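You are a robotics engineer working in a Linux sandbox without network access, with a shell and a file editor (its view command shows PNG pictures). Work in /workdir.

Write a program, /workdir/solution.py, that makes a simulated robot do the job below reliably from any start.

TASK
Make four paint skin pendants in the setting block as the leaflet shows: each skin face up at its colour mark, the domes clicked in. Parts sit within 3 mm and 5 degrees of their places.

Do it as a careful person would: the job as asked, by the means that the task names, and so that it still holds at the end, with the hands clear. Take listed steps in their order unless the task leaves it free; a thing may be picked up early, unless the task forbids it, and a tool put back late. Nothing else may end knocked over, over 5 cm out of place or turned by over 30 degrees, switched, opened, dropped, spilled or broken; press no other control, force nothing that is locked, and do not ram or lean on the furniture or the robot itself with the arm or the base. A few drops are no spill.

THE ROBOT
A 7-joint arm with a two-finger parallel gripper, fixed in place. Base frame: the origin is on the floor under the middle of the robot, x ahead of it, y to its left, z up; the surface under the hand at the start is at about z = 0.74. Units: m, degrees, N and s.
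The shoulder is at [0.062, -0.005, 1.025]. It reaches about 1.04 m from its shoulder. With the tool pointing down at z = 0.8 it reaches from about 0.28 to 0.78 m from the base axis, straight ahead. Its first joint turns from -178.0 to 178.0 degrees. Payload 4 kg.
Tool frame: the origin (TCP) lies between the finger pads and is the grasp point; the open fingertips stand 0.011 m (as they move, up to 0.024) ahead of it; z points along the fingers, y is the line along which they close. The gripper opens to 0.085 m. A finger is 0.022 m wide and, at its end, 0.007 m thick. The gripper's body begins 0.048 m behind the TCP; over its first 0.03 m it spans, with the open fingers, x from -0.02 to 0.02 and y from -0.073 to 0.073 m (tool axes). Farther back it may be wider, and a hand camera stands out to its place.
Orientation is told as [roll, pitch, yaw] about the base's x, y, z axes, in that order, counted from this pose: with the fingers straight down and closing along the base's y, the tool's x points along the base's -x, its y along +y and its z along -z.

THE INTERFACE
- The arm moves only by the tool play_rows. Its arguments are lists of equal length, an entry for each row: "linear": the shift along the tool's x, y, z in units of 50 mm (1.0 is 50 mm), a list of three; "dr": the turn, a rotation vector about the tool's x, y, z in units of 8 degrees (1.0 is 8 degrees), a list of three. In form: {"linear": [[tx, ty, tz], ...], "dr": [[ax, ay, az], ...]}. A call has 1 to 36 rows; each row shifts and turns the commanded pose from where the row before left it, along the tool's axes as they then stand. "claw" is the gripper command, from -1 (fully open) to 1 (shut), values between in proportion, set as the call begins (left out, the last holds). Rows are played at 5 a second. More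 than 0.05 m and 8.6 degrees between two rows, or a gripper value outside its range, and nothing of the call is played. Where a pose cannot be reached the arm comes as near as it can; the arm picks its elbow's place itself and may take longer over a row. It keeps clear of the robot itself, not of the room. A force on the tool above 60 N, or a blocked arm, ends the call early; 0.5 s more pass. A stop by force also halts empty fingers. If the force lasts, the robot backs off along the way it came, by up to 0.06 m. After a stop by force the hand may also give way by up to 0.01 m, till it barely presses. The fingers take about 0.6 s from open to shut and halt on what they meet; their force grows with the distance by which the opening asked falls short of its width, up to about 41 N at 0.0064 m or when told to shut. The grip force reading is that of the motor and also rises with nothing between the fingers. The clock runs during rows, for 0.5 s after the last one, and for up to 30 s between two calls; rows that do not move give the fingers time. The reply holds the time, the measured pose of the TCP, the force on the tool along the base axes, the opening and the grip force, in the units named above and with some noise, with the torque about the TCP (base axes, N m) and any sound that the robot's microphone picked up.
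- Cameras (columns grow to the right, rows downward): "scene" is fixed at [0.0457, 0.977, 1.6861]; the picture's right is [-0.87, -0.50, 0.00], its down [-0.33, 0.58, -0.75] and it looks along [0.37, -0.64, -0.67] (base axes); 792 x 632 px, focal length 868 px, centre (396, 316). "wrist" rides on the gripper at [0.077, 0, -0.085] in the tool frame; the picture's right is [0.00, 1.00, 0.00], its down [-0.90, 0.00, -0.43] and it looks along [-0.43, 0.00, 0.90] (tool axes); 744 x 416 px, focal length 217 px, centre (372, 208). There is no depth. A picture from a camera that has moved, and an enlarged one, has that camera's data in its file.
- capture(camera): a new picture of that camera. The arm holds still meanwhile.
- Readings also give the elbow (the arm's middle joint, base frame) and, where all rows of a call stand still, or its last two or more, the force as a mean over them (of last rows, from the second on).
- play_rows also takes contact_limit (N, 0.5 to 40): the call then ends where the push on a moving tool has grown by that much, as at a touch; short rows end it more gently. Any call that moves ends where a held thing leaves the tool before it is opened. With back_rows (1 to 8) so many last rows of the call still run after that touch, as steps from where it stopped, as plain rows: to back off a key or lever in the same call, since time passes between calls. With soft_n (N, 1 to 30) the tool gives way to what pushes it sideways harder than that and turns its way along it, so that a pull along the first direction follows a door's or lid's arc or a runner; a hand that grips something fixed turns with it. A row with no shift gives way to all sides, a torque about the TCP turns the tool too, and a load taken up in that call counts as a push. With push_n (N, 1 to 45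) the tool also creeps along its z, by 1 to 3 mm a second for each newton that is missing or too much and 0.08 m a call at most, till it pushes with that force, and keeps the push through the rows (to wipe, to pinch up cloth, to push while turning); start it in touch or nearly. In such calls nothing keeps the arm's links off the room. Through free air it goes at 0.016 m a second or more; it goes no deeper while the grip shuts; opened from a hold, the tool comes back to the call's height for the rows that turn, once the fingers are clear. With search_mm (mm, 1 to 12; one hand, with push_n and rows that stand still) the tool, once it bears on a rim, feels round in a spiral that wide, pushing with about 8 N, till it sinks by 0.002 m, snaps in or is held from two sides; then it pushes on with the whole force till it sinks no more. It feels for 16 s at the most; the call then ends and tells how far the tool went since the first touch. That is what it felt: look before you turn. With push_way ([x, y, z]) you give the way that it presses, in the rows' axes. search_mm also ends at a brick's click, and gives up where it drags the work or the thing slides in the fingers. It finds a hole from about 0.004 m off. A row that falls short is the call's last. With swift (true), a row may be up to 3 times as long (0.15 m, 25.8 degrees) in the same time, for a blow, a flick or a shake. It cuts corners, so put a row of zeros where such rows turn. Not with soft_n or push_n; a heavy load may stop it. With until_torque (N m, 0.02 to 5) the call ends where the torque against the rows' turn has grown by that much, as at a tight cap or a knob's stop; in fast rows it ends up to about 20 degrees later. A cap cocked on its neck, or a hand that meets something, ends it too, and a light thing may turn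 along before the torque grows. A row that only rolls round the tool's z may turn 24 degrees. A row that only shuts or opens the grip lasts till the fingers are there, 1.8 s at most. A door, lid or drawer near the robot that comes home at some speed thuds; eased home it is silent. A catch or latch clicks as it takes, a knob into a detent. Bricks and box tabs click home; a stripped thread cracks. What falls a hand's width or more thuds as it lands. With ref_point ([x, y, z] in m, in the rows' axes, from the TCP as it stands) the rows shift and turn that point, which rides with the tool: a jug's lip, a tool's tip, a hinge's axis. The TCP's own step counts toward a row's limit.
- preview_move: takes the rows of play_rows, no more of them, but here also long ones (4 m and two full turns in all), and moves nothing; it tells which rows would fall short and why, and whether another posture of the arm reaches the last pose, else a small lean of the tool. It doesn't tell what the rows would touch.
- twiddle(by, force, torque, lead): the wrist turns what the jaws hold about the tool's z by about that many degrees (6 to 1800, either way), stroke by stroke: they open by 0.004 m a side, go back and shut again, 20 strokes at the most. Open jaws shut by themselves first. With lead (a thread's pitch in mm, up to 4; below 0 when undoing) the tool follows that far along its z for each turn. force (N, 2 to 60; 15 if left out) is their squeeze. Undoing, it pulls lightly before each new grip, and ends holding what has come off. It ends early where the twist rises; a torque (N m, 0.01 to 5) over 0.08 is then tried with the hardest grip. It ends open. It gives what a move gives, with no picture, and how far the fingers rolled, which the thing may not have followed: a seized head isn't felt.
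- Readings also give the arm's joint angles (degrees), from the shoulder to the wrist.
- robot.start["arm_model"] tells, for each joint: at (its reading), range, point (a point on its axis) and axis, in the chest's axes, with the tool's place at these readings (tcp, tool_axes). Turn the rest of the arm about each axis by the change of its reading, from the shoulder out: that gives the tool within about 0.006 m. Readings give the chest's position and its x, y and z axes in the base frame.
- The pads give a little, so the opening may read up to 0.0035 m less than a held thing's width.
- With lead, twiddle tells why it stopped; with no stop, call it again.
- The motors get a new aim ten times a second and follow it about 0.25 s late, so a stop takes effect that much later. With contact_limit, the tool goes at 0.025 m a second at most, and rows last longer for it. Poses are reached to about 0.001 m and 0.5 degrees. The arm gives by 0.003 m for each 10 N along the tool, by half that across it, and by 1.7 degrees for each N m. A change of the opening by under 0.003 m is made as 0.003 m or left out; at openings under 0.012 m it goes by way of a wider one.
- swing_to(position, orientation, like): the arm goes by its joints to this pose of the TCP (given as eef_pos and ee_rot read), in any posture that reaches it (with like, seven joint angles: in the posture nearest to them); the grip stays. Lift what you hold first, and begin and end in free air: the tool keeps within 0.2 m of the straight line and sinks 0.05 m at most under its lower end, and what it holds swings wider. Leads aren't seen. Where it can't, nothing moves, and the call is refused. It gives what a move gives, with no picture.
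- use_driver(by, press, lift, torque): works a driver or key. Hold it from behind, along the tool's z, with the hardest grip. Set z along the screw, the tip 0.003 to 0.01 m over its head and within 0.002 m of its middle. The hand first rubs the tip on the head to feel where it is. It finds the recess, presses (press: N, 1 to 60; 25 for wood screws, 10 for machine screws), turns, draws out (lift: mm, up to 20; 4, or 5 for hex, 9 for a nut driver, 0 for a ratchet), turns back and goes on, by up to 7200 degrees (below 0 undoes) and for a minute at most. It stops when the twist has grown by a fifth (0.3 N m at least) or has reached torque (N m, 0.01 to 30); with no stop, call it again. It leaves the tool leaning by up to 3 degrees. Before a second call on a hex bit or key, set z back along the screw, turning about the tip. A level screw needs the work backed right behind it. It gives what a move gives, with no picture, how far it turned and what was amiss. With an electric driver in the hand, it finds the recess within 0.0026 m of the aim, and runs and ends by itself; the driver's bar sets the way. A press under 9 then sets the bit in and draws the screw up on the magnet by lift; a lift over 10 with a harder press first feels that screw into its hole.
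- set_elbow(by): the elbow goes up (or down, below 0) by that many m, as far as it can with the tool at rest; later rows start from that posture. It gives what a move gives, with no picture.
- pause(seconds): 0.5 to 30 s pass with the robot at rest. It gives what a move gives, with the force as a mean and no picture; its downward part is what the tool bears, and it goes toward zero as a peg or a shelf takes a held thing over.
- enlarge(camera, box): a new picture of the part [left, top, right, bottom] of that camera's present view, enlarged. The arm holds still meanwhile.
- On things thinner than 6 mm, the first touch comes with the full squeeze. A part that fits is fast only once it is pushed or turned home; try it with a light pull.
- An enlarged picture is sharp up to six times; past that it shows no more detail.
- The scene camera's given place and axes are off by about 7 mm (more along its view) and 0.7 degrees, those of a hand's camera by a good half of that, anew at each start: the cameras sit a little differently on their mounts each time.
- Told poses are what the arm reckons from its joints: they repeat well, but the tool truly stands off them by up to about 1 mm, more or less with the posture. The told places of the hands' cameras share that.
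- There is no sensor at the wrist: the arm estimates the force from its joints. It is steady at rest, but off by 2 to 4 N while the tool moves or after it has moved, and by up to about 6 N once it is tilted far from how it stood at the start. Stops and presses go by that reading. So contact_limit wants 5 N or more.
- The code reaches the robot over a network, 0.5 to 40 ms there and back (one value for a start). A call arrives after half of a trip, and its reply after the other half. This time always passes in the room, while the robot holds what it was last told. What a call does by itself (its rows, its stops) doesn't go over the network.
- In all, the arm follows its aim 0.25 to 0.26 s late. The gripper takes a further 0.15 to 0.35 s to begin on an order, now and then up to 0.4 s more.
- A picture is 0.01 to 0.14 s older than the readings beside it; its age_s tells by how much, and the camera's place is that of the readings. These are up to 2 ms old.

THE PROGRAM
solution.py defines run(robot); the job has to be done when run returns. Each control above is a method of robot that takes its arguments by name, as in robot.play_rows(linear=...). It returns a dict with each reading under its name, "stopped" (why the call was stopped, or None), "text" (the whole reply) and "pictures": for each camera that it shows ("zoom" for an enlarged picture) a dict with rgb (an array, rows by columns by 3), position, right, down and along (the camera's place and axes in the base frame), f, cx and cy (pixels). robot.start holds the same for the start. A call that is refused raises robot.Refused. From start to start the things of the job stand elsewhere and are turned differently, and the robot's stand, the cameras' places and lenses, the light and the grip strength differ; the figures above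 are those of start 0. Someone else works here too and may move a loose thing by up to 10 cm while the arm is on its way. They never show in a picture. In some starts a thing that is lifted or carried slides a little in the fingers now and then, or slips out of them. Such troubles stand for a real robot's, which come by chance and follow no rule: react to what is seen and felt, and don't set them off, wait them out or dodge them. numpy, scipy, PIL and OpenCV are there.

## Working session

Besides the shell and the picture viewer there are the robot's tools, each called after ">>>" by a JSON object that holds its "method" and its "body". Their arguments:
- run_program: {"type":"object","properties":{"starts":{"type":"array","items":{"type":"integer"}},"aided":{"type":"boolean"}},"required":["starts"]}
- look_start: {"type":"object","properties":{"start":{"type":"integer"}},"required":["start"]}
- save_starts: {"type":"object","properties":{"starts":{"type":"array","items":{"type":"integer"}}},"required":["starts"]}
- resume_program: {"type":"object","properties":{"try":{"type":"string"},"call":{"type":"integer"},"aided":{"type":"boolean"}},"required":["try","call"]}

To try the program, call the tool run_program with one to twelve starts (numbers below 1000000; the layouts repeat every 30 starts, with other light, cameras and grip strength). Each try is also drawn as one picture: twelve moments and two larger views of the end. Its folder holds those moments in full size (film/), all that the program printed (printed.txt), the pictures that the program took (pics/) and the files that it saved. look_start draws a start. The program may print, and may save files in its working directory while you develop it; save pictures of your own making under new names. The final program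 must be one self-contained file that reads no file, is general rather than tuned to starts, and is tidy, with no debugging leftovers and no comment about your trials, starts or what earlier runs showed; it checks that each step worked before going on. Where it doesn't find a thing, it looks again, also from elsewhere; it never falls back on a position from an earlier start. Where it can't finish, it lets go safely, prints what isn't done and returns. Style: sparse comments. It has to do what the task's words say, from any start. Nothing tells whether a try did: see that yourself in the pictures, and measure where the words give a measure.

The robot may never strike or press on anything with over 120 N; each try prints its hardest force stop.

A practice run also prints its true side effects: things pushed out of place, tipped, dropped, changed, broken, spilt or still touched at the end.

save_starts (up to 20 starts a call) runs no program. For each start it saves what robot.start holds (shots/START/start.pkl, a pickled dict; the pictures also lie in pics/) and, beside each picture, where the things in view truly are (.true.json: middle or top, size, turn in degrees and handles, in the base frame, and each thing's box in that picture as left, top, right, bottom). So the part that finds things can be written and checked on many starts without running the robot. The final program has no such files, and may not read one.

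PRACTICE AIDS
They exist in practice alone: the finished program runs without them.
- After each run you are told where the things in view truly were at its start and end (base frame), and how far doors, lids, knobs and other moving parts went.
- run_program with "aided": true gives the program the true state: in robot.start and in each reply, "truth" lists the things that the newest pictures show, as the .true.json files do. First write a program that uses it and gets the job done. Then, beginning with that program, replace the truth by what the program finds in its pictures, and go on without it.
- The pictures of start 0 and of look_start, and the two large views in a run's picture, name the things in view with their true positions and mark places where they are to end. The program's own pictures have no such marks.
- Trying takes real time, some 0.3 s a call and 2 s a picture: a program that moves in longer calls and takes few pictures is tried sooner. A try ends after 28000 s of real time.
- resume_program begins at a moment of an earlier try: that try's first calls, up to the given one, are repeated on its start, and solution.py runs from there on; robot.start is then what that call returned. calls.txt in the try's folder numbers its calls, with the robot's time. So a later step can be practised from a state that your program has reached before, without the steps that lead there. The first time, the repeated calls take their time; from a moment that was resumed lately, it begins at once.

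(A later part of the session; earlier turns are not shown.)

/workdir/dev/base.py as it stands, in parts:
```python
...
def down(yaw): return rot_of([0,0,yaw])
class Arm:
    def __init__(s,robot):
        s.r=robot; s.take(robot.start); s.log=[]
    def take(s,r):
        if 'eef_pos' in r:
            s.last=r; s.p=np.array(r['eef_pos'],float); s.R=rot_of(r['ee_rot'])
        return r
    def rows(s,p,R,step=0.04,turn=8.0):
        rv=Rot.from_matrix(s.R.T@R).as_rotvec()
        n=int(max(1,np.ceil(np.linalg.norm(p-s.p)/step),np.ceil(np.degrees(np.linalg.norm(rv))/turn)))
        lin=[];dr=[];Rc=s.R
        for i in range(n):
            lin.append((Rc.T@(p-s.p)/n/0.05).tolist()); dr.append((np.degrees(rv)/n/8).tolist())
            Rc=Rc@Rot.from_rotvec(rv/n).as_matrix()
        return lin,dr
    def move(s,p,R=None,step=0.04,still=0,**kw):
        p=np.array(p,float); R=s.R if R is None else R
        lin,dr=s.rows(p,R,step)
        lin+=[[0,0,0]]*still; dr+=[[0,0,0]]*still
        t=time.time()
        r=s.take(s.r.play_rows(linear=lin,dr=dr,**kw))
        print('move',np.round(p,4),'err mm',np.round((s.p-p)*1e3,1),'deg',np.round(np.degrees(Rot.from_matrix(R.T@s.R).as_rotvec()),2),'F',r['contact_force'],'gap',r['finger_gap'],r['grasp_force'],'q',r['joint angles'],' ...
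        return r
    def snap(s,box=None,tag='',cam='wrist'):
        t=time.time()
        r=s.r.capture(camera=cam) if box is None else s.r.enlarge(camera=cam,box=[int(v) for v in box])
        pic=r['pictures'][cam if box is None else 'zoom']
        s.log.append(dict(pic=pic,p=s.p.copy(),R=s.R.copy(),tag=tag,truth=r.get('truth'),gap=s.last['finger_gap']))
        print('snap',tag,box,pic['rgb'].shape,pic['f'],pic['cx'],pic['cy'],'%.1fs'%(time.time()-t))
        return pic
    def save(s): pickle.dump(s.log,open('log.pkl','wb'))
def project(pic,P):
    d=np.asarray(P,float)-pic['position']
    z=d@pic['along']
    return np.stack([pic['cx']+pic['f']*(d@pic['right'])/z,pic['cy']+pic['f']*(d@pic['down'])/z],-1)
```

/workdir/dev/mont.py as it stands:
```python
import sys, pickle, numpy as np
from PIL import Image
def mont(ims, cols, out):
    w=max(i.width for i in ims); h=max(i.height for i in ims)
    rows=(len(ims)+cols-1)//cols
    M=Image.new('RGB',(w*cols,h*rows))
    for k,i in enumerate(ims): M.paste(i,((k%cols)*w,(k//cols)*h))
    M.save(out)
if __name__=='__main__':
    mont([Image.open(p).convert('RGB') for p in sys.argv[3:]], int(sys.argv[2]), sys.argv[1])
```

View /workdir/dev/m1.png

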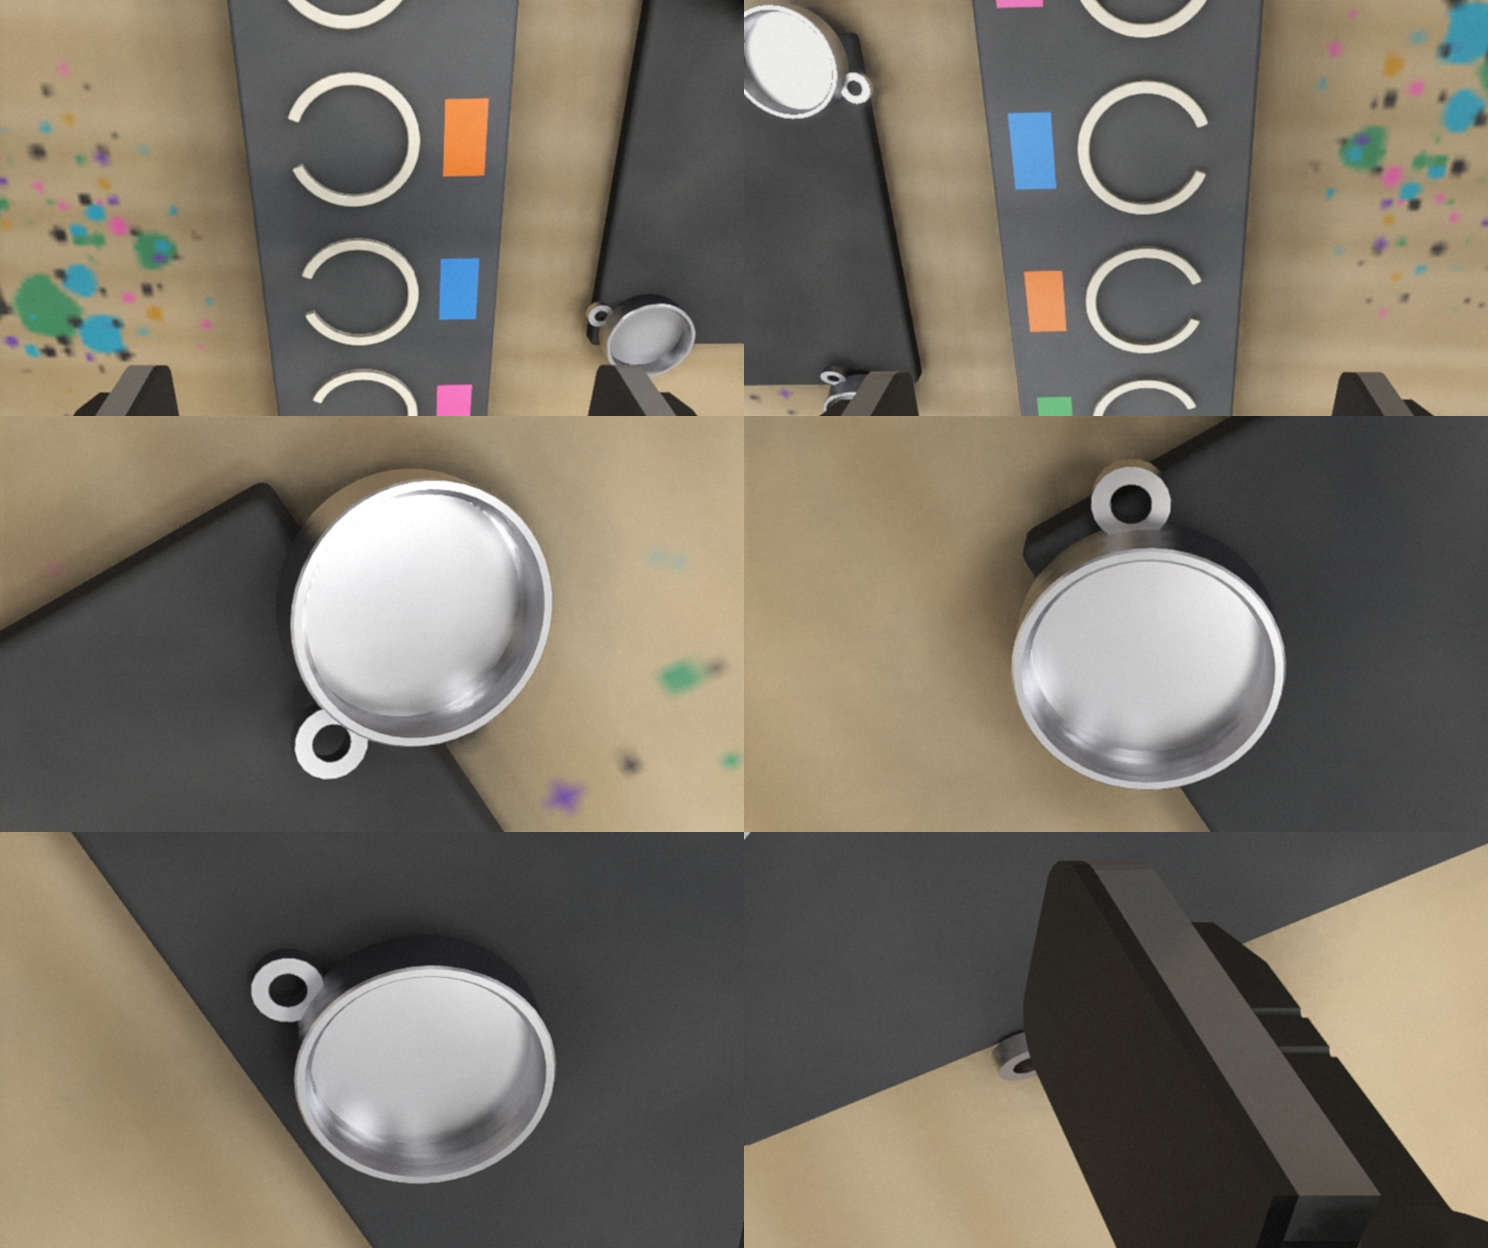

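View /workdir/dev/m2.png

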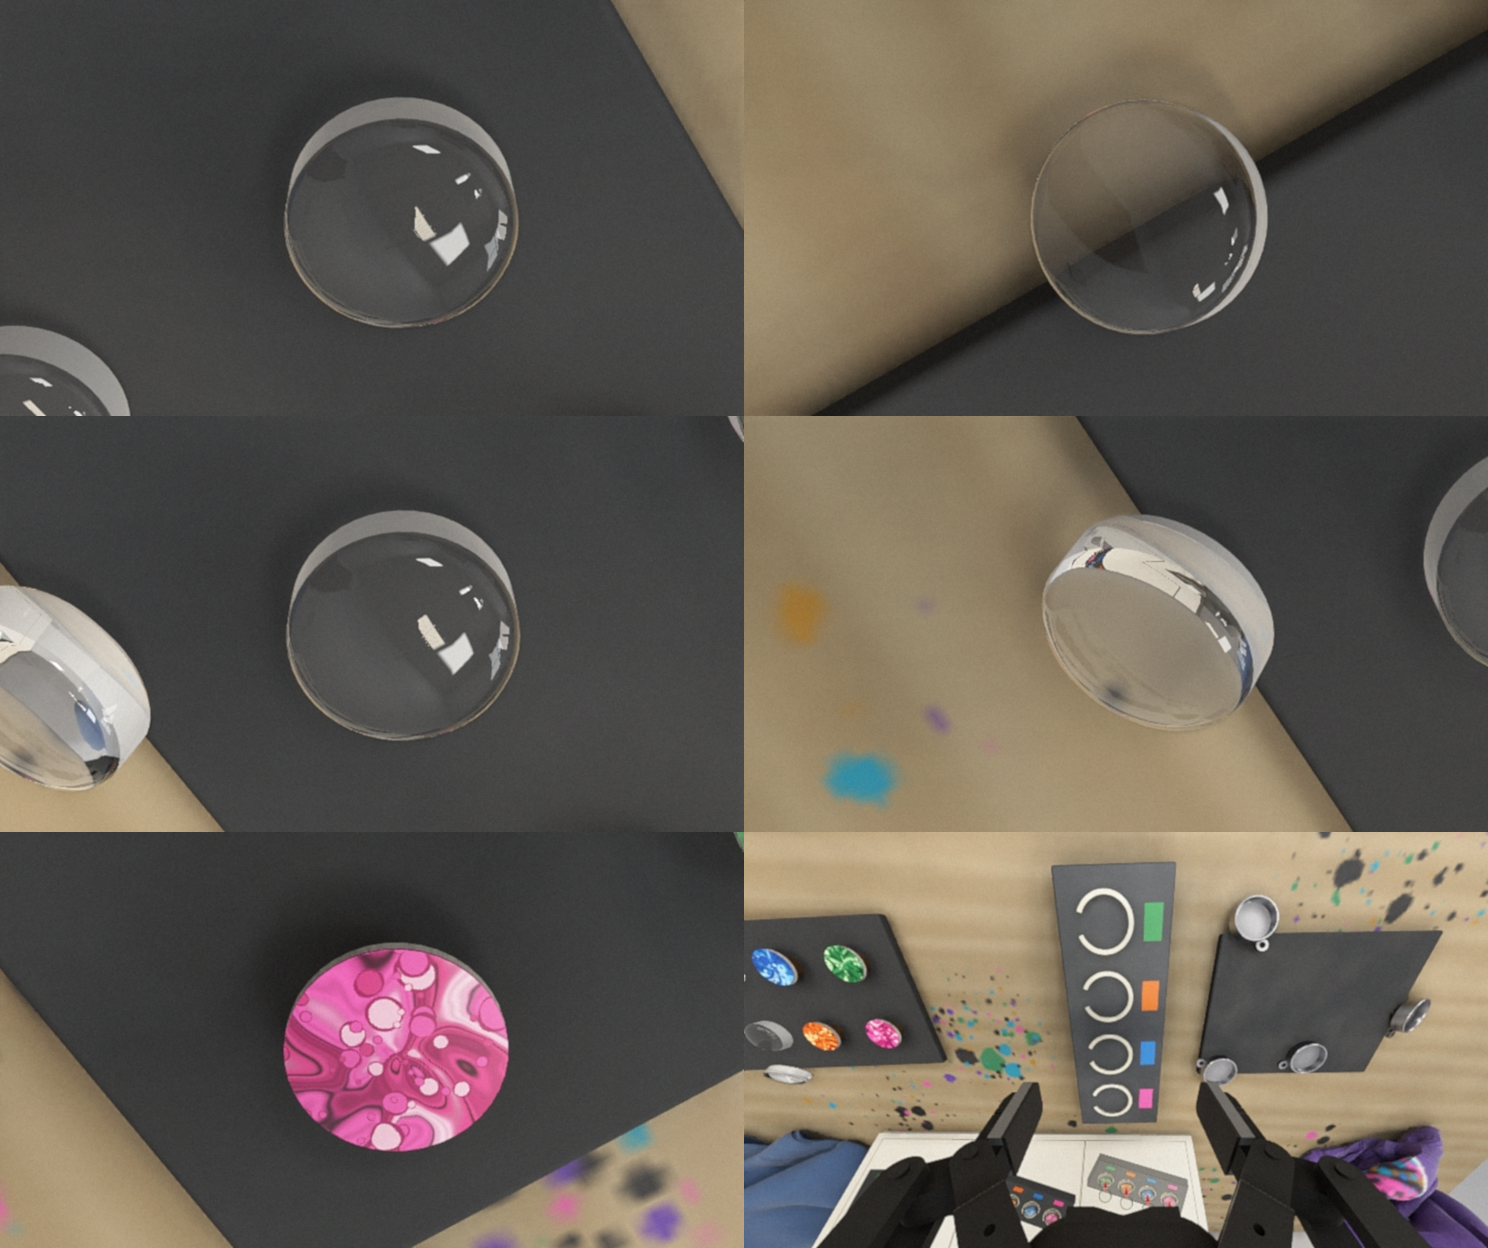

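```bash
cd /workdir; cat dev/base.py > solution.py; cat >> solution.py <<'E'
def claw(w): return float(np.clip(1-2*w/0.085,-1,1))
def run(robot):
    a=Arm(robot)
    T=robot.start['truth']; T=T['things'] if isinstance(T,dict) else T
    g=lambda n:[np.array(t['centre']) for t in T if t['name']==n]
    a.move([0.45,0.0,0.95],down(-90))
    a.move([0.45,0.0,0.95],down(-179))
    r=a.move([0.42,0.0,0.85],down(-179))
    for w in [0.085,0.06,0.045,0.036,0.03,0.015,0.0]:
        r=a.take(robot.play_rows(linear=[[0,0,0]],dr=[[0,0,0]],claw=claw(w))); print(w,r['finger_gap'],r['grasp_force'],r['clock'],r['eef_pos'])
        a.snap(tag='finger%g'%w)
        a.snap([372-62,225,372+62,294],tag='finger%g'%w)
    print('--- fine moves')
    tgt=np.array([0.42,0.0,0.80])
    a.move(tgt,down(-179),claw=claw(0.036))
    for i in range(3):
        r=a.take(robot.pause(seconds=0.5)); print('pause',r['eef_pos'],r['ee_rot'],r['contact_force'])
    for i in range(4): a.move(tgt,down(-179))
    for d in [0.0003,0.0003,0.0005,0.001,-0.0003,-0.0003,-0.0005,-0.001]:
        r=a.take(robot.play_rows(linear=[[d/0.05,0,0]],dr=[[0,0,0]])); print(d,r['eef_pos'],r['ee_rot'])
    for d in [0,0,0]:
        r=a.take(robot.play_rows(linear=[[d/0.05,0,0]],dr=[[0,0,0]])); print(d,r['eef_pos'],r['ee_rot'])
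    print('--- touch')
    for w in [0.045,0.036,0.03,0.0]:
        a.move([0.42,0,0.772],down(-179),claw=claw(w),still=4)
        r=a.move([0.42,0,0.755],down(-179),step=0.001,contact_limit=5)
        print(r['text'])
        r=a.take(robot.pause(seconds=0.5)); print('pause',r['eef_pos'],r['ee_rot'],r['contact_force'])
        a.snap([372-62,225,372+62,294],tag='touch%g'%w)
    a.move([0.42,0,0.80],down(-179))
    a.save()
E
```

```text
(no output)
```

>>> {"method": "run_program", "body": {"starts": [1], "aided": true}}

```text
start 1: the program ran to its end; ended at 52 s after 60 calls; force stops 0; side effects: none; picture: runs/007_start1/film.png
truly, at the start (base frame, m): setting block middle [0.611, 0.188, 0.753], turned -98.0 degrees; pendant tray middle [0.638, 0.367, 0.751], turned -174.0 degrees; pink paint skin disc middle [0.587, 0.007, 0.76], turned -90.0 degrees; pendant tray middle [0.555, 0.494, 0.754], turned -78.0 degrees; blue paint skin disc middle [0.522, -0.055, 0.76], turned -90.0 degrees; pendant tray middle [0.626, 0.546, 0.752], turned 126.0 degrees; orange paint skin disc middle [0.587, -0.055, 0.76], turned -90.0 degrees; pendant tray middle [0.537, 0.427, 0.754], turned 76.0 degrees; green paint skin disc middle [0.522, 0.007, 0.76], turned -90.0 degrees; clear dome middle [0.487, -0.118, 0.755], turned 18.0 degrees; clear dome middle [0.485, -0.202, 0.755], turned 102.0 degrees; clear dome middle [0.587, -0.118, 0.755], turned -90.0 degrees; clear dome middle [0.622, -0.165, 0.755], turned -179.0 degrees; paint skin board middle [0.557, -0.083, 0.749], turned -90.0 degrees; pendant tray board middle [0.557, 0.447, 0.744], turned -90.0 degrees
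truly, at the end (base frame, m): setting block middle [0.611, 0.188, 0.753], turned -98.0 degrees; pendant tray middle [0.638, 0.367, 0.751], turned -174.0 degrees; pink paint skin disc middle [0.587, 0.007, 0.76], turned -90.0 degrees; pendant tray middle [0.555, 0.494, 0.754], turned -78.0 degrees; blue paint skin disc middle [0.522, -0.055, 0.76], turned -90.0 degrees; pendant tray middle [0.626, 0.546, 0.752], turned 126.0 degrees; orange paint skin disc middle [0.587, -0.055, 0.76], turned -90.0 degrees; pendant tray middle [0.537, 0.427, 0.754], turned 76.0 degrees; green paint skin disc middle [0.522, 0.007, 0.76], turned -90.0 degrees; clear dome middle [0.487, -0.118, 0.755], turned 18.0 degrees; clear dome middle [0.485, -0.202, 0.755], turned 102.0 degrees; clear dome middle [0.587, -0.118, 0.755], turned -90.0 degrees; clear dome middle [0.622, -0.165, 0.755], turned -179.0 degrees; paint skin board middle [0.557, -0.083, 0.749], turned -90.0 degrees
.1] F [0.9, -0.8, -1.5] gap 0.0299 0.1 q [-7.1, 35.2, -9.3, 122.5, 13.4, 23.3, -11.9] t 42.1 None [] 0.3s
move [0.42  0.    0.755] err mm [-0.3 -0.3  8.5] deg [-0.2  0.1 -0.2] F [0.1, -1.1, 0.7] gap 0.0299 0.0 q [-6.2, 36.3, -8.4, 122.8, 14.0, 21.7, -12.4] t 44.8 stopped in row 11: the force on the tool changed by as much as was asked; the commanded pose now lies on the row's line, as far along as the tool got [] 0.5s
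clock: 44.8
eef_pos: [0.4197, -0.0003, 0.7635]
ee_rot: [0.2, 0.1, -178.8]
contact_force: [0.1, -1.1, 0.7]
ft_torque: [0.25, 0.03, 0.22]
finger_gap: 0.0299
grasp_force: 0.0
joint angles: [-6.2, 36.3, -8.4, 122.8, 14.0, 21.7, -12.4]
elbow: [0.3061, -0.0322, 1.3639]
joints allow a turn about the tool's z of: [240.0, -240.0]
chest position: [-0.0001, 0.0002, 1.0248]
chest axes: [[1.0, 0.0, 0.0], [0.0, 1.0, 0.0], [0.0, 0.0, 1.0]]
stopped in row 11: the force on the tool changed by as much as was asked; the commanded pose now lies on the row's line, as far along as the tool got
pause [0.4198, -0.0003, 0.7635] [0.2, 0.1, -178.8] [0.1, -1.1, 0.4]
snap touch0.03 [310, 225, 434, 294] (416, 744, 3) 1301.2 372.0 -101.0 0.3s
move [0.42  0.    0.772] err mm [-0.6  0.1 -0.6] deg [-0.2  0.1 -0.2] F [0.8, -1.2, -0.6] gap 0.0 21.8 q [-6.6, 35.1, -8.9, 122.7, 13.6, 23.0, -12.1] t 47.3 None [] 0.3s
move [0.42  0.    0.755] err mm [0.2 0.1 8.8] deg [0.1 0.  0.1] F [1.8, -1.3, 0.2] gap 0.0 21.2 q [-6.7, 36.3, -8.7, 122.7, 13.6, 21.9, -12.1] t 50.0 stopped in row 11: the force on the tool changed by as much as was asked; the commanded pose now lies on the row's line, as far along as the tool got [] 0.5s
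clock: 50.0
eef_pos: [0.4202, 0.0001, 0.7638]
ee_rot: [-0.1, 0.0, -179.1]
contact_force: [1.8, -1.3, 0.2]
ft_torque: [0.23, 0.11, 0.14]
finger_gap: 0.0
grasp_force: 21.2
joint angles: [-6.7, 36.3, -8.7, 122.7, 13.6, 21.9, -12.1]
elbow: [0.3058, -0.0341, 1.3639]
joints allow a turn about the tool's z of: [240.0, -240.0]
chest position: [-0.0001, 0.0002, 1.0248]
chest axes: [[1.0, 0.0, 0.0], [0.0, 1.0, 0.0], [0.0, 0.0, 1.0]]
stopped in row 11: the force on the tool changed by as much as was asked; the commanded pose now lies on the row's line, as far along as the tool got
pause [0.4202, -0.0, 0.7638] [-0.1, 0.0, -179.1] [1.8, -1.5, -0.1]
snap touch0 [310, 225, 434, 294] (416, 744, 3) 1301.2 372.0 -101.0 0.3s
move [0.42 0.   0.8 ] err mm [0.  0.6 0.6] deg [0.1 0.1 0.1] F [1.6, -2.5, -1.1] gap 0.0 21.3 q [-8.4, 31.1, -11.0, 121.5, 11.9, 28.2, -10.7] t 51.8 None [] 0.2s
```

```bash
cd /workdir; D=$(ls -d runs/* | tail -1); echo $D; grep -v -e ^snap -e '^chest' -e ^elbow $D/printed.txt | cut -c1-230; P=$D/pics; python3 dev/mont.py dev/m1.png 2 $(ls $P/*wrist.png | sed -n '2p;5p;8p') $(ls $P/*zoom*.png | sed -n '4p;5p;7p')
```

```text
runs/007_start1
move [0.45 0.   0.95] err mm [-0.2 -0.1  0.4] deg [ 0.3  0.1 -0. ] F [0.9, -0.8, -0.9] gap 0.0851 0.1 q [-26.5, 21.1, -35.1, 103.9, 13.8, 59.6, 76.2] t 2.9 None [] 0.5s
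move [0.45 0.   0.95] err mm [-0.2  0.2  0.4] deg [0.  0.  0.4] F [-0.9, -1.7, -1.1] gap 0.0851 0.0 q [-11.4, 17.9, -14.5, 104.7, 5.2, 58.0, -4.6] t 5.8 None [] 0.5s
move [0.42 0.   0.85] err mm [ 0.9 -0.1 -0.4] deg [-0.3  0.4 -0.3] F [-0.6, -0.4, -1.2] gap 0.0851 0.1 q [-9.4, 24.5, -12.4, 118.8, 9.0, 37.1, -7.7] t 7.0 None [] 0.4s
0.085 0.0851 0.1 7.7 [0.4209, -0.0002, 0.8498]
0.06 0.06 0.0 9.0 [0.4209, -0.0002, 0.8499]
0.045 0.0453 0.0 10.2 [0.4209, -0.0002, 0.8499]
0.036 0.0361 0.0 11.3 [0.4209, -0.0002, 0.8499]
0.03 0.0299 0.1 12.5 [0.4209, -0.0002, 0.8499]
0.015 0.0152 0.0 13.8 [0.4209, -0.0002, 0.8499]
0.0 0.0 20.5 14.9 [0.4209, -0.0002, 0.8499]
--- fine moves
move [0.42 0.   0.8 ] err mm [-0.9 -0.2  0.1] deg [ 0.1 -0.1  0. ] F [0.6, -1.1, -1.3] gap 0.0361 0.2 q [-8.8, 31.2, -11.5, 121.4, 12.3, 28.6, -10.9] t 15.9 None [] 0.2s
pause [0.4193, -0.0007, 0.8] [-0.1, -0.2, -179.1] [1.7, -0.9, -1.3]
pause [0.4194, -0.0007, 0.8] [-0.1, -0.2, -179.1] [1.7, -0.9, -1.3]
pause [0.4194, -0.0007, 0.8] [-0.1, -0.2, -179.1] [1.7, -0.9, -1.3]
move [0.42 0.   0.8 ] err mm [0.8 0.3 0.4] deg [ 0.1 -0.2  0.1] F [2.7, -1.1, -0.3] gap 0.0361 0.0 q [-8.8, 31.3, -11.5, 121.1, 12.2, 28.8, -10.9] t 19.6 None [] 0.2s
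move [0.42 0.   0.8 ] err mm [-0.1 -0.3 -0.4] deg [-0.1  0.3 -0.3] F [0.8, 0.0, 0.4] gap 0.0361 0.1 q [-8.5, 31.1, -11.2, 121.7, 12.6, 27.9, -11.0] t 20.3 None [] 0.1s
move [0.42 0.   0.8 ] err mm [-0.5 -0.  -0.4] deg [-0.1  0.2  0.2] F [0.4, -1.0, 0.6] gap 0.0361 0.1 q [-8.4, 31.1, -11.1, 121.7, 12.4, 28.0, -11.3] t 21.1 None [] 0.1s
move [0.42 0.   0.8 ] err mm [-0.1  0.4  0.2] deg [ 0.1 -0.1  0.1] F [-0.4, -1.4, -2.0] gap 0.0361 0.0 q [-8.8, 31.3, -11.5, 121.2, 12.2, 28.7, -10.9] t 21.8 None [] 0.1s
0.0003 [0.42, 0.0003, 0.8005] [-0.1, -0.1, -179.1]
0.0003 [0.4213, 0.0007, 0.8006] [-0.1, -0.1, -179.1]
0.0005 [0.4209, 0.0004, 0.8007] [-0.1, -0.1, -179.1]
0.001 [0.4219, 0.0009, 0.8006] [-0.1, -0.1, -179.1]
-0.0003 [0.4221, 0.0, 0.8007] [-0.1, -0.1, -179.1]
-0.0003 [0.4221, 0.0, 0.8007] [-0.1, -0.1, -179.1]
-0.0005 [0.4212, -0.0, 0.8005] [-0.1, -0.1, -179.1]
-0.001 [0.4196, 0.0004, 0.8006] [-0.1, -0.1, -179.1]
0 [0.4198, 0.0003, 0.8007] [-0.1, -0.1, -179.1]
0 [0.4198, 0.0003, 0.8006] [-0.1, -0.1, -179.1]
0 [0.4198, 0.0003, 0.8006] [-0.1, -0.1, -179.1]
--- touch
move [0.42  0.    0.772] err mm [ 0.2  0.2 -0.2] deg [ 0.1 -0.1  0.1] F [-1.3, 0.2, -0.9] gap 0.0449 0.1 q [-7.2, 35.2, -9.5, 122.3, 13.5, 23.5, -12.1] t 31.1 None [] 0.3s
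move [0.42  0.    0.755] err mm [0.5 0.5 7. ] deg [ 0.1 -0.1 -0.4] F [0.2, -0.3, -0.1] gap 0.0449 0.1 q [-6.6, 36.7, -8.8, 122.5, 14.1, 21.8, -12.1] t 34.2 stopped in row 13: the force on the tool changed by as much as was asked; 
clock: 34.2
eef_pos: [0.4205, 0.0005, 0.762]
ee_rot: [-0.1, -0.1, -178.6]
contact_force: [0.2, -0.3, -0.1]
ft_torque: [0.02, -0.14, 0.14]
finger_gap: 0.0449
grasp_force: 0.1
joint angles: [-6.6, 36.7, -8.8, 122.5, 14.1, 21.8, -12.1]
joints allow a turn about the tool's z of: [240.0, -240.0]
stopped in row 13: the force on the tool changed by as much as was asked; the commanded pose now lies on the row's line, as far along as the tool got
pause [0.4204, 0.0005, 0.762] [-0.1, -0.1, -178.6] [0.3, -0.3, -0.2]
move [0.42  0.    0.772] err mm [ 0.1 -0.5 -0.4] deg [-0.4  0.1  0.1] F [-0.2, -0.3, -1.1] gap 0.0361 0.1 q [-6.4, 35.1, -8.7, 122.5, 13.8, 23.1, -12.5] t 36.7 None [] 0.3s
move [0.42  0.    0.755] err mm [ 0.4 -0.5  7.9] deg [ 0.1 -0.1  0.1] F [0.9, -1.7, 0.1] gap 0.0361 0.0 q [-6.8, 36.5, -8.7, 122.6, 13.8, 21.9, -12.2] t 39.6 stopped in row 12: the force on the tool changed by as much as was asked
clock: 39.6
eef_pos: [0.4204, -0.0005, 0.7629]
ee_rot: [-0.1, -0.1, -179.1]
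contact_force: [0.9, -1.7, 0.1]
ft_torque: [0.3, -0.05, 0.15]
finger_gap: 0.0361
grasp_force: 0.0
joint angles: [-6.8, 36.5, -8.7, 122.6, 13.8, 21.9, -12.2]
joints allow a turn about the tool's z of: [240.0, -240.0]
stopped in row 12: the force on the tool changed by as much as was asked; the commanded pose now lies on the row's line, as far along as the tool got
pause [0.4203, -0.0005, 0.7629] [-0.1, -0.1, -179.1] [1.0, -1.7, 0.0]
move [0.42  0.    0.772] err mm [-0.3 -0.1 -0.4] deg [ 0.1 -0.1  0.1] F [0.9, -0.8, -1.5] gap 0.0299 0.1 q [-7.1, 35.2, -9.3, 122.5, 13.4, 23.3, -11.9] t 42.1 None [] 0.3s
move [0.42  0.    0.755] err mm [-0.3 -0.3  8.5] deg [-0.2  0.1 -0.2] F [0.1, -1.1, 0.7] gap 0.0299 0.0 q [-6.2, 36.3, -8.4, 122.8, 14.0, 21.7, -12.4] t 44.8 stopped in row 11: the force on the tool changed by as much as was asked
clock: 44.8
eef_pos: [0.4197, -0.0003, 0.7635]
ee_rot: [0.2, 0.1, -178.8]
contact_force: [0.1, -1.1, 0.7]
ft_torque: [0.25, 0.03, 0.22]
finger_gap: 0.0299
grasp_force: 0.0
joint angles: [-6.2, 36.3, -8.4, 122.8, 14.0, 21.7, -12.4]
joints allow a turn about the tool's z of: [240.0, -240.0]
stopped in row 11: the force on the tool changed by as much as was asked; the commanded pose now lies on the row's line, as far along as the tool got
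pause [0.4198, -0.0003, 0.7635] [0.2, 0.1, -178.8] [0.1, -1.1, 0.4]
move [0.42  0.    0.772] err mm [-0.6  0.1 -0.6] deg [-0.2  0.1 -0.2] F [0.8, -1.2, -0.6] gap 0.0 21.8 q [-6.6, 35.1, -8.9, 122.7, 13.6, 23.0, -12.1] t 47.3 None [] 0.3s
move [0.42  0.    0.755] err mm [0.2 0.1 8.8] deg [0.1 0.  0.1] F [1.8, -1.3, 0.2] gap 0.0 21.2 q [-6.7, 36.3, -8.7, 122.7, 13.6, 21.9, -12.1] t 50.0 stopped in row 11: the force on the tool changed by as much as was asked; the co
clock: 50.0
eef_pos: [0.4202, 0.0001, 0.7638]
ee_rot: [-0.1, 0.0, -179.1]
contact_force: [1.8, -1.3, 0.2]
ft_torque: [0.23, 0.11, 0.14]
finger_gap: 0.0
grasp_force: 21.2
joint angles: [-6.7, 36.3, -8.7, 122.7, 13.6, 21.9, -12.1]
joints allow a turn about the tool's z of: [240.0, -240.0]
stopped in row 11: the force on the tool changed by as much as was asked; the commanded pose now lies on the row's line, as far along as the tool got
pause [0.4202, -0.0, 0.7638] [-0.1, 0.0, -179.1] [1.8, -1.5, -0.1]
move [0.42 0.   0.8 ] err mm [0.  0.6 0.6] deg [0.1 0.1 0.1] F [1.6, -2.5, -1.1] gap 0.0 21.3 q [-8.4, 31.1, -11.0, 121.5, 11.9, 28.2, -10.7] t 51.8 None [] 0.2s
```

View /workdir/dev/m1.png

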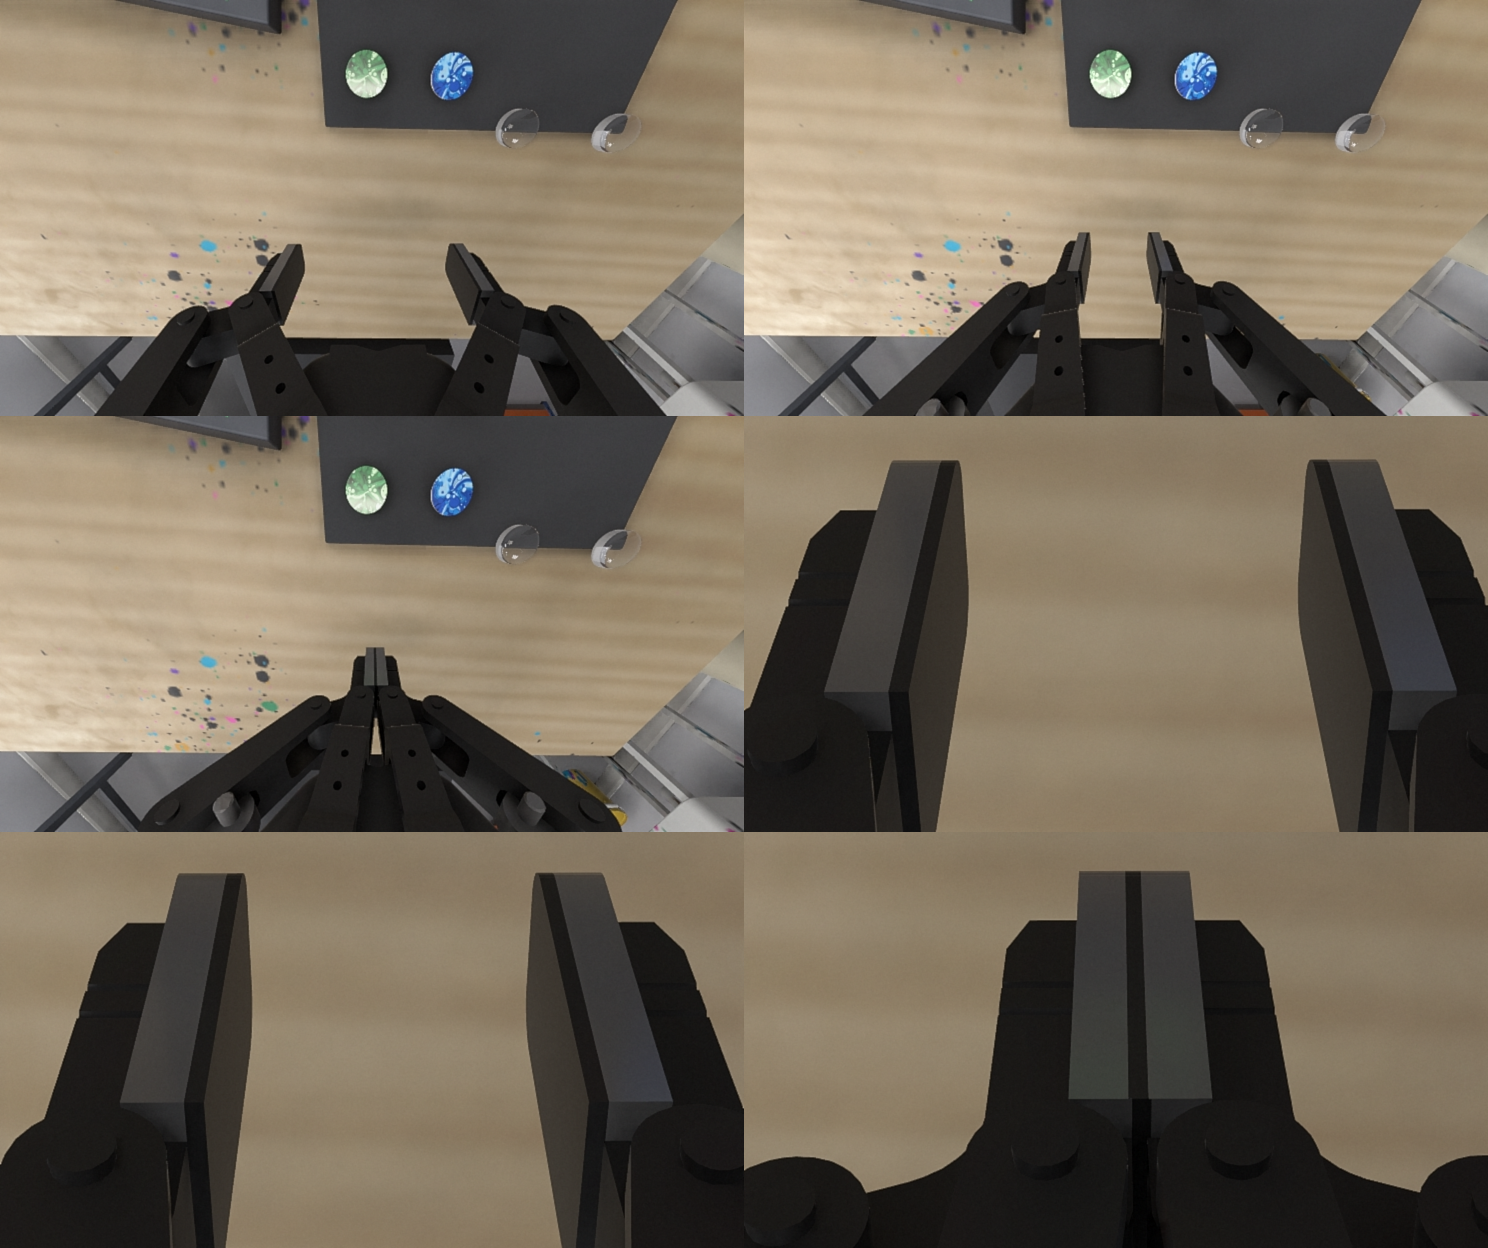

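```bash
cd /workdir; python3 - <<'E'
s=open('dev/base.py').read()
s=s.replace("s.r=robot; s.take(robot.start); s.log=[]","s.r=robot; s.take(robot.start); s.log=[]; s.cp=s.p.copy(); s.cR=s.R.copy()")
s=s.replace("rv=Rot.from_matrix(s.R.T@R).as_rotvec()\n        n=int(max(1,np.ceil(np.linalg.norm(p-s.p)/step)","rv=Rot.from_matrix(s.cR.T@R).as_rotvec()\n        n=int(max(1,np.ceil(np.linalg.norm(p-s.cp)/step)")
s=s.replace("Rc=s.R","Rc=s.cR").replace("(p-s.p)/n","(p-s.cp)/n").replace("R=s.R if","R=s.cR if")
s=s.replace("        print('move'","        s.cp,s.cR=(s.p.copy(),s.R.copy()) if r['stopped'] else (p,R)\n        print('move'")
s=s.replace("""'q',r['joint angles'],'t',r['clock'],r['stopped'],list(r['pictures']),'%.1fs'%(time.time()-t))""","""'t',r['clock'],(r['stopped'] or '')[:60],extra(r))""")
s=s.replace("        print('snap',tag,box,pic['rgb'].shape,pic['f'],pic['cx'],pic['cy'],'%.1fs'%(time.time()-t))\n","")
s+='''
def extra(r):
    return [l for l in r['text'].split('\\n') if l.split(':')[0] not in ('clock','eef_pos','ee_rot','contact_force','ft_torque','finger_gap','grasp_force','joint angles','elbow','chest position','chest axes',"joints allow a turn about the tool's z of") and not l.startswith('stopped in row')]
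def claw(w): return float(np.clip(1-2*w/0.085,-1,1))
def tip(w): return 0.0238-0.0568+np.sqrt(0.05715**2-(w/2-0.0065)**2)
def grip(a,w):
    r=a.take(a.r.play_rows(linear=[[0,0,0]],dr=[[0,0,0]],claw=claw(w))); print('grip',w,r['finger_gap'],r['grasp_force'],r['contact_force'],extra(r))
def things(r):
    T=r['truth']; return T['things'] if isinstance(T,dict) else T
def zoom(a,tag=''): return a.snap([310,195,434,264],tag=tag)
'''
open('dev/base.py','w').write(s)
E
cat dev/base.py > solution.py; cat >> solution.py <<'E'
def run(robot):
    a=Arm(robot)
    T=things(robot.start)
    g=lambda n:[(np.array(t['centre']),t['yaw']) for t in T if t['name']==n]
    def show(n):
        r=robot.capture(camera='scene')
        print([(t['centre'],t['yaw'],t['tilt']) for t in things(r) if n in t['name']])
    B,by=g('setting block')[0]
    ex=np.array([np.cos(np.radians(by)),np.sin(np.radians(by)),0]); ey=np.array([-ex[1],ex[0],0])
    a.move([0.45,0.1,0.95],down(-90))
    a.move([0.5,0.1,0.9],down(-179))
    for i in range(5): a.move(a.cp+[1e-5,0,0])
    for i in range(5): a.move(a.cp+[0,0,-0.003])
    a.move([B[0],B[1],0.86],down(-179))
    pic=a.snap(tag='block'); u,v=project(pic,B); a.snap([u-200,v-112,u+200,v+112],tag='block')
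    P,y=g('pendant tray')[3]
    ly=np.radians(y+90); P=P-0.004*np.array([np.cos(ly),np.sin(ly),0])
    print(P,y)
    a.move([P[0],P[1],0.81],down(y+90),claw=claw(0.046)); zoom(a)
    a.move([P[0],P[1],0.749+0.004+tip(0.036)]); zoom(a)
    grip(a,0.032); zoom(a)
    a.move([P[0],P[1],0.82]); zoom(a)
    N=B-0.087*ex+0.008*ey
    a.move([N[0],N[1],0.82],down(by+90)); zoom(a)
    a.move([N[0],N[1],0.764+0.004+tip(0.036)+0.005]); zoom(a)
    a.move([N[0],N[1],0.764+tip(0.036)],step=0.001,contact_limit=5); zoom(a)
    grip(a,0.044); zoom(a)
    a.move([N[0],N[1],0.83]); zoom(a); show('tray')
    P,y=g('pink paint skin disc')[0]
    a.move([P[0],P[1],0.81],claw=claw(0.04)); zoom(a)
    a.move([P[0],P[1],0.7585+tip(0.029)]); zoom(a)
    grip(a,0.027); zoom(a)
    a.move([P[0],P[1],0.82]); zoom(a)
    a.move([N[0],N[1],0.82]); zoom(a)
    a.move([N[0],N[1],0.774+tip(0.029)+0.003]); zoom(a)
    a.move([N[0],N[1],0.770+tip(0.029)],step=0.001,contact_limit=5); zoom(a)
    grip(a,0.036); zoom(a)
    a.move([N[0],N[1],0.83]); zoom(a); show('pink')
    P,y=g('clear dome')[2]
    a.move([P[0],P[1],0.81],claw=claw(0.04)); zoom(a)
    a.move([P[0],P[1],0.749+0.003+tip(0.03)]); zoom(a)
    grip(a,0.026); zoom(a)
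    a.move([P[0],P[1],0.82]); zoom(a)
    a.move([N[0],N[1],0.82]); zoom(a)
    a.move([N[0],N[1],0.774+tip(0.03)+0.006]); zoom(a)
    a.move([N[0],N[1],0.770+tip(0.03)],step=0.001,contact_limit=5); zoom(a)
    grip(a,0.038); zoom(a)
    a.move([N[0],N[1],0.83]); zoom(a); show('dome')
    a.move([N[0],N[1],0.79+tip(0)],claw=1,still=5)
    a.move([N[0],N[1],0.765+tip(0)],step=0.001,contact_limit=5); zoom(a)
    for i in range(10):
        a.move(a.cp+[0,0,-0.001],still=2)
    a.move([N[0],N[1],0.83],claw=claw(0.05)); zoom(a); show('dome')
    a.save()
E
```

```text
(no output)
```

```bash
cd /workdir; cat > dev/meas0.py <<'E'
import pickle,numpy as np,cv2,sys
sys.path.insert(0,'dev')
from base import *
L=pickle.load(open('runs/006_start0/log.pkl','rb'))
B=np.array([0.618,0.243,0.767]); by=np.radians(-179)
ex=np.array([np.cos(by),np.sin(by),0]); ey=np.array([-ex[1],ex[0],0])
xs=np.arange(-130,130,0.25)*1e-3; ys=np.arange(55,-55,-0.25)*1e-3
G=B+xs[None,:,None]*ex+ys[:,None,None]*ey
out=[]
for i in (0,6,9):
    pic=L[i]['pic']; uv=project(pic,G).astype(np.float32)-0.5
    im=cv2.remap(pic['rgb'],uv[...,0],uv[...,1],cv2.INTER_CUBIC)
    for k in range(-120,121,20): cv2.line(im,(520+4*k,0),(520+4*k,20),(255,0,0))
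    cv2.line(im,(0,220),(1040,220),(255,0,0))
    out.append(im)
cv2.imwrite('dev/m1.png',np.vstack(out)[...,::-1])
E
python3 dev/meas0.py
```

```text
(no output)
```

View /workdir/dev/m1.png

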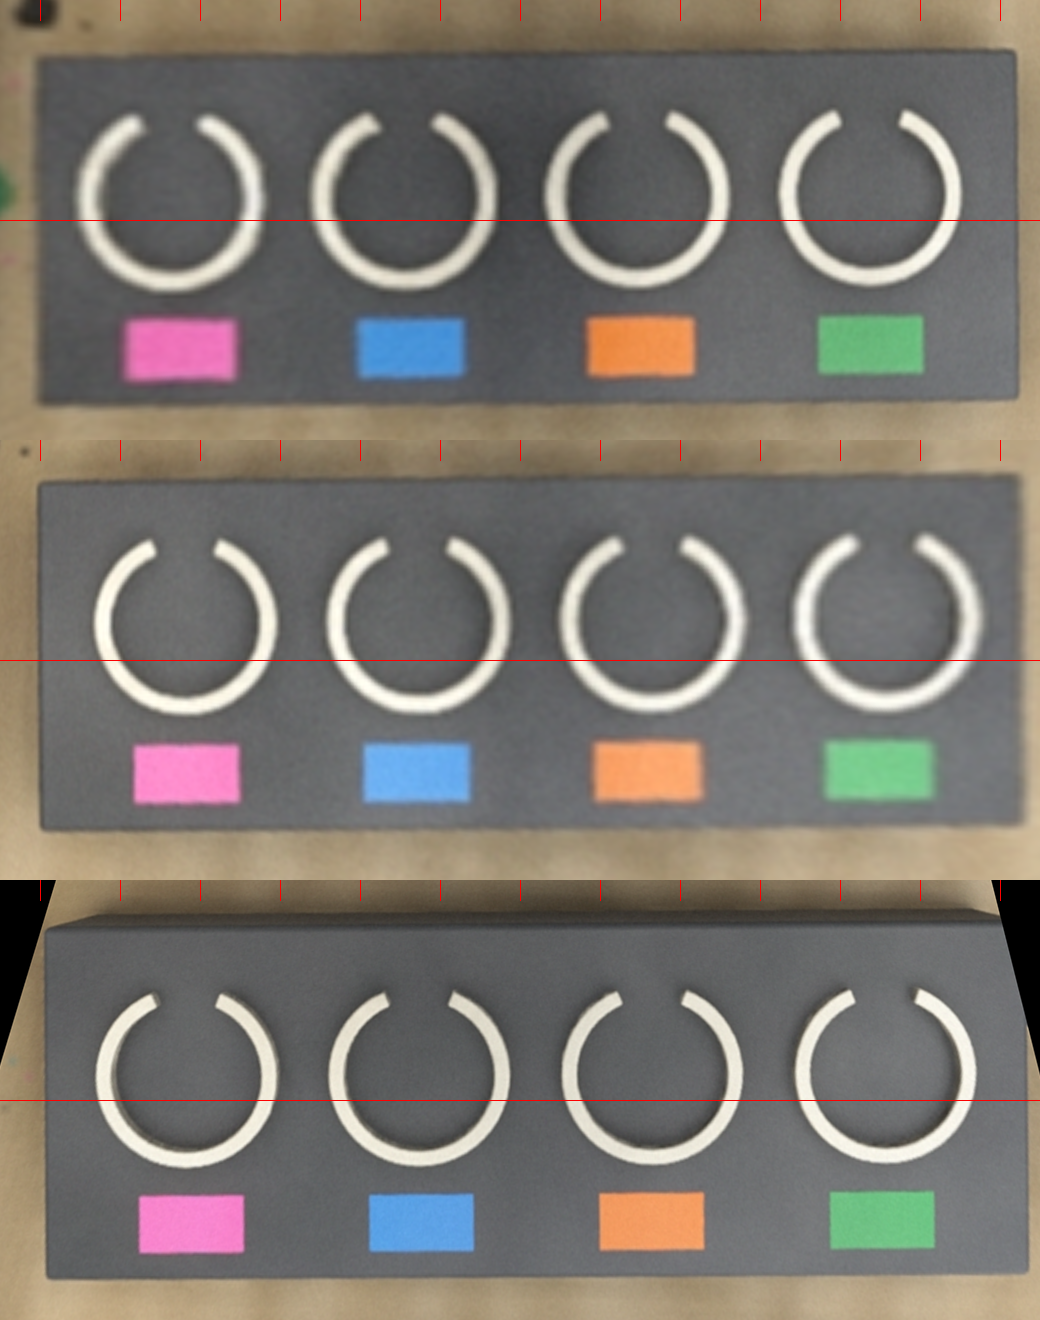

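```bash
cd /workdir; sed -i 's/0.008\*ey/0.007*ey/' solution.py; cat > dev/last.sh <<'E'
ls -d /workdir/runs/* | tail -${1:-1}
E
chmod +x dev/last.sh
```

```text
(no output)
```

>>> {"method": "run_program", "body": {"starts": [1], "aided": true}}

```text
start 1: the program ran to its end; ended at 75 s after 88 calls; force stops 0; side effects: none; picture: runs/008_start1/film.png
truly, at the start (base frame, m): setting block middle [0.611, 0.188, 0.753], turned -98.0 degrees; pendant tray middle [0.638, 0.367, 0.751], turned -174.0 degrees; pink paint skin disc middle [0.587, 0.007, 0.76], turned -90.0 degrees; pendant tray middle [0.555, 0.494, 0.754], turned -78.0 degrees; blue paint skin disc middle [0.522, -0.055, 0.76], turned -90.0 degrees; pendant tray middle [0.626, 0.546, 0.752], turned 126.0 degrees; orange paint skin disc middle [0.587, -0.055, 0.76], turned -90.0 degrees; pendant tray middle [0.537, 0.427, 0.754], turned 76.0 degrees; green paint skin disc middle [0.522, 0.007, 0.76], turned -90.0 degrees; clear dome middle [0.487, -0.118, 0.755], turned 18.0 degrees; clear dome middle [0.485, -0.202, 0.755], turned 102.0 degrees; clear dome middle [0.587, -0.118, 0.755], turned -90.0 degrees; clear dome middle [0.622, -0.165, 0.755], turned -179.0 degrees; paint skin board middle [0.557, -0.083, 0.749], turned -90.0 degrees; pendant tray board middle [0.557, 0.447, 0.744], turned -90.0 degrees
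truly, at the end (base frame, m): setting block middle [0.611, 0.188, 0.753], turned -98.0 degrees; pendant tray middle [0.638, 0.367, 0.751], turned -174.0 degrees; pink paint skin disc middle [0.631, 0.274, 0.768], turned -91.0 degrees; pendant tray middle [0.555, 0.494, 0.754], turned -78.0 degrees; blue paint skin disc middle [0.522, -0.055, 0.76], turned -90.0 degrees; pendant tray middle [0.626, 0.546, 0.752], turned 126.0 degrees; pendant tray middle [0.635, 0.272, 0.769], turned -98.0 degrees; clear dome middle [0.487, -0.118, 0.755], turned 18.0 degrees; clear dome middle [0.485, -0.202, 0.755], turned 102.0 degrees; clear dome middle [0.631, 0.273, 0.777], turned -91.0 degrees; clear dome middle [0.622, -0.165, 0.755], turned -179.0 degrees; pendant tray board middle [0.557, 0.447, 0.744], turned -90.0 degrees; pendant leaflet middle [0.848, 0.176, 0.873], turned -95.0 degrees; paint skin board middle [0.557, -0.083, 0.749], turned -90.0 degrees; purple t-shirt middle [0.818, 0.597, 0.775], its own corners (two of the hem, then the upper outer ends) [[0.898, 0.593, 0.742], [0.823, 0.574, 0.741], [0.801, 0.696, 0.741], [0.878, 0.524, 0.743]], the middle of its top edge [0.726, 0.65, 0.742], 17% lying open
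   0.1] F [-0.5, -0.4, 0.0] gap 0.0304 16.6 t 56.0 stopped in row 11: the force on the tool changed by as much  []
grip 0.038 0.038 0.0 [-1.5, -0.6, -1.3] ['mean force: [-1.16, -0.59, -0.87]']
move [0.63   0.2732 0.83  ] err mm [-0.5  1.   0.3] deg [-0.  -0.1 -0.1] F [0.7, -1.6, -0.3] gap 0.038 0.2 t 57.8  []
[([0.487, -0.118, 0.755], 18.0, 0), ([0.485, -0.202, 0.755], 102.0, 0), ([0.631, 0.273, 0.777], -90.0, 0), ([0.622, -0.165, 0.755], -179.0, 0)]
move [0.63   0.2732 0.8138] err mm [-1.1  0.4 -0.4] deg [0. 0. 0.] F [0.7, -1.0, -0.7] gap 0.0 20.4 t 59.6  ['mean force: [0.7, -1.04, -0.87]']
move [0.63   0.2732 0.7888] err mm [-0.2  0.6 18.6] deg [0. 0. 0.] F [0.1, -0.2, 0.5] gap 0.0 20.1 t 62.3 stopped in row 11: the force on the tool changed by as much  []
move [0.6298 0.2738 0.8064] err mm [0.1 0.  0.9] deg [ 0.  -0.1 -0. ] F [0.4, 0.0, 2.2] gap 0.0 16.9 t 63.4  ['mean force: [0.29, -0.02, 1.88]']
move [0.6298 0.2738 0.8054] err mm [0.2 0.  1.9] deg [ 0.  -0.1 -0. ] F [0.0, -0.1, 3.8] gap 0.0 17.0 t 64.5  ['mean force: [-0.02, -0.11, 3.82]']
move [0.6298 0.2738 0.8044] err mm [0.3 0.1 2.8] deg [ 0.  -0.1 -0. ] F [-0.2, -0.2, 5.2] gap 0.0 16.8 t 65.6  ['mean force: [-0.31, -0.23, 5.27]']
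move [0.6298 0.2738 0.8034] err mm [0.1 0.  3.8] deg [-0.1 -0.2 -0.1] F [1.5, 0.3, 5.6] gap 0.0 16.7 t 66.7  ['mean force: [1.59, 0.33, 5.57]']
move [0.6298 0.2738 0.8024] err mm [0.3 0.1 4.7] deg [-0.1 -0.1 -0. ] F [-0.1, -0.3, 7.4] gap 0.0 17.1 t 67.8  ['mean force: [-0.25, -0.41, 7.48]']
move [0.6298 0.2738 0.8014] err mm [0.3 0.  5.7] deg [-0.1 -0.3 -0. ] F [0.8, 0.1, 8.6] gap 0.0 16.9 t 69.0  ['mean force: [0.81, 0.15, 8.59]']
move [0.6298 0.2738 0.8004] err mm [0.3 0.  6.6] deg [-0.1 -0.3 -0.1] F [0.5, 0.0, 10.0] gap 0.0 17.1 t 70.1  ['mean force: [0.51, 0.0, 10.09]']
move [0.6298 0.2738 0.7994] err mm [0.4 0.  7.6] deg [-0.2 -0.3 -0. ] F [0.2, -0.1, 11.5] gap 0.0 17.0 t 71.2  ['mean force: [0.16, -0.11, 11.56]']
move [0.6298 0.2738 0.7984] err mm [0.6 0.1 8.4] deg [-0.2 -0.3 -0. ] F [-0.2, -0.3, 13.0] gap 0.0 17.4 t 72.3  ['mean force: [-0.24, -0.26, 13.04]']
move [0.6298 0.2738 0.7974] err mm [0.8 0.1 9.4] deg [-0.2 -0.4 -0. ] F [-0.6, -0.5, 14.4] gap 0.0 16.9 t 73.4  ['mean force: [-0.7, -0.47, 14.55]']
move [0.63   0.2732 0.83  ] err mm [-0.3 -0.2 -0.2] deg [-0.   0.  -0.1] F [0.7, -1.0, -0.4] gap 0.0504 0.1 t 74.6  []
[([0.487, -0.118, 0.755], 18.0, 0), ([0.485, -0.202, 0.755], 102.0, 0), ([0.631, 0.273, 0.777], -91.0, 0), ([0.622, -0.165, 0.755], -179.0, 0)]
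```

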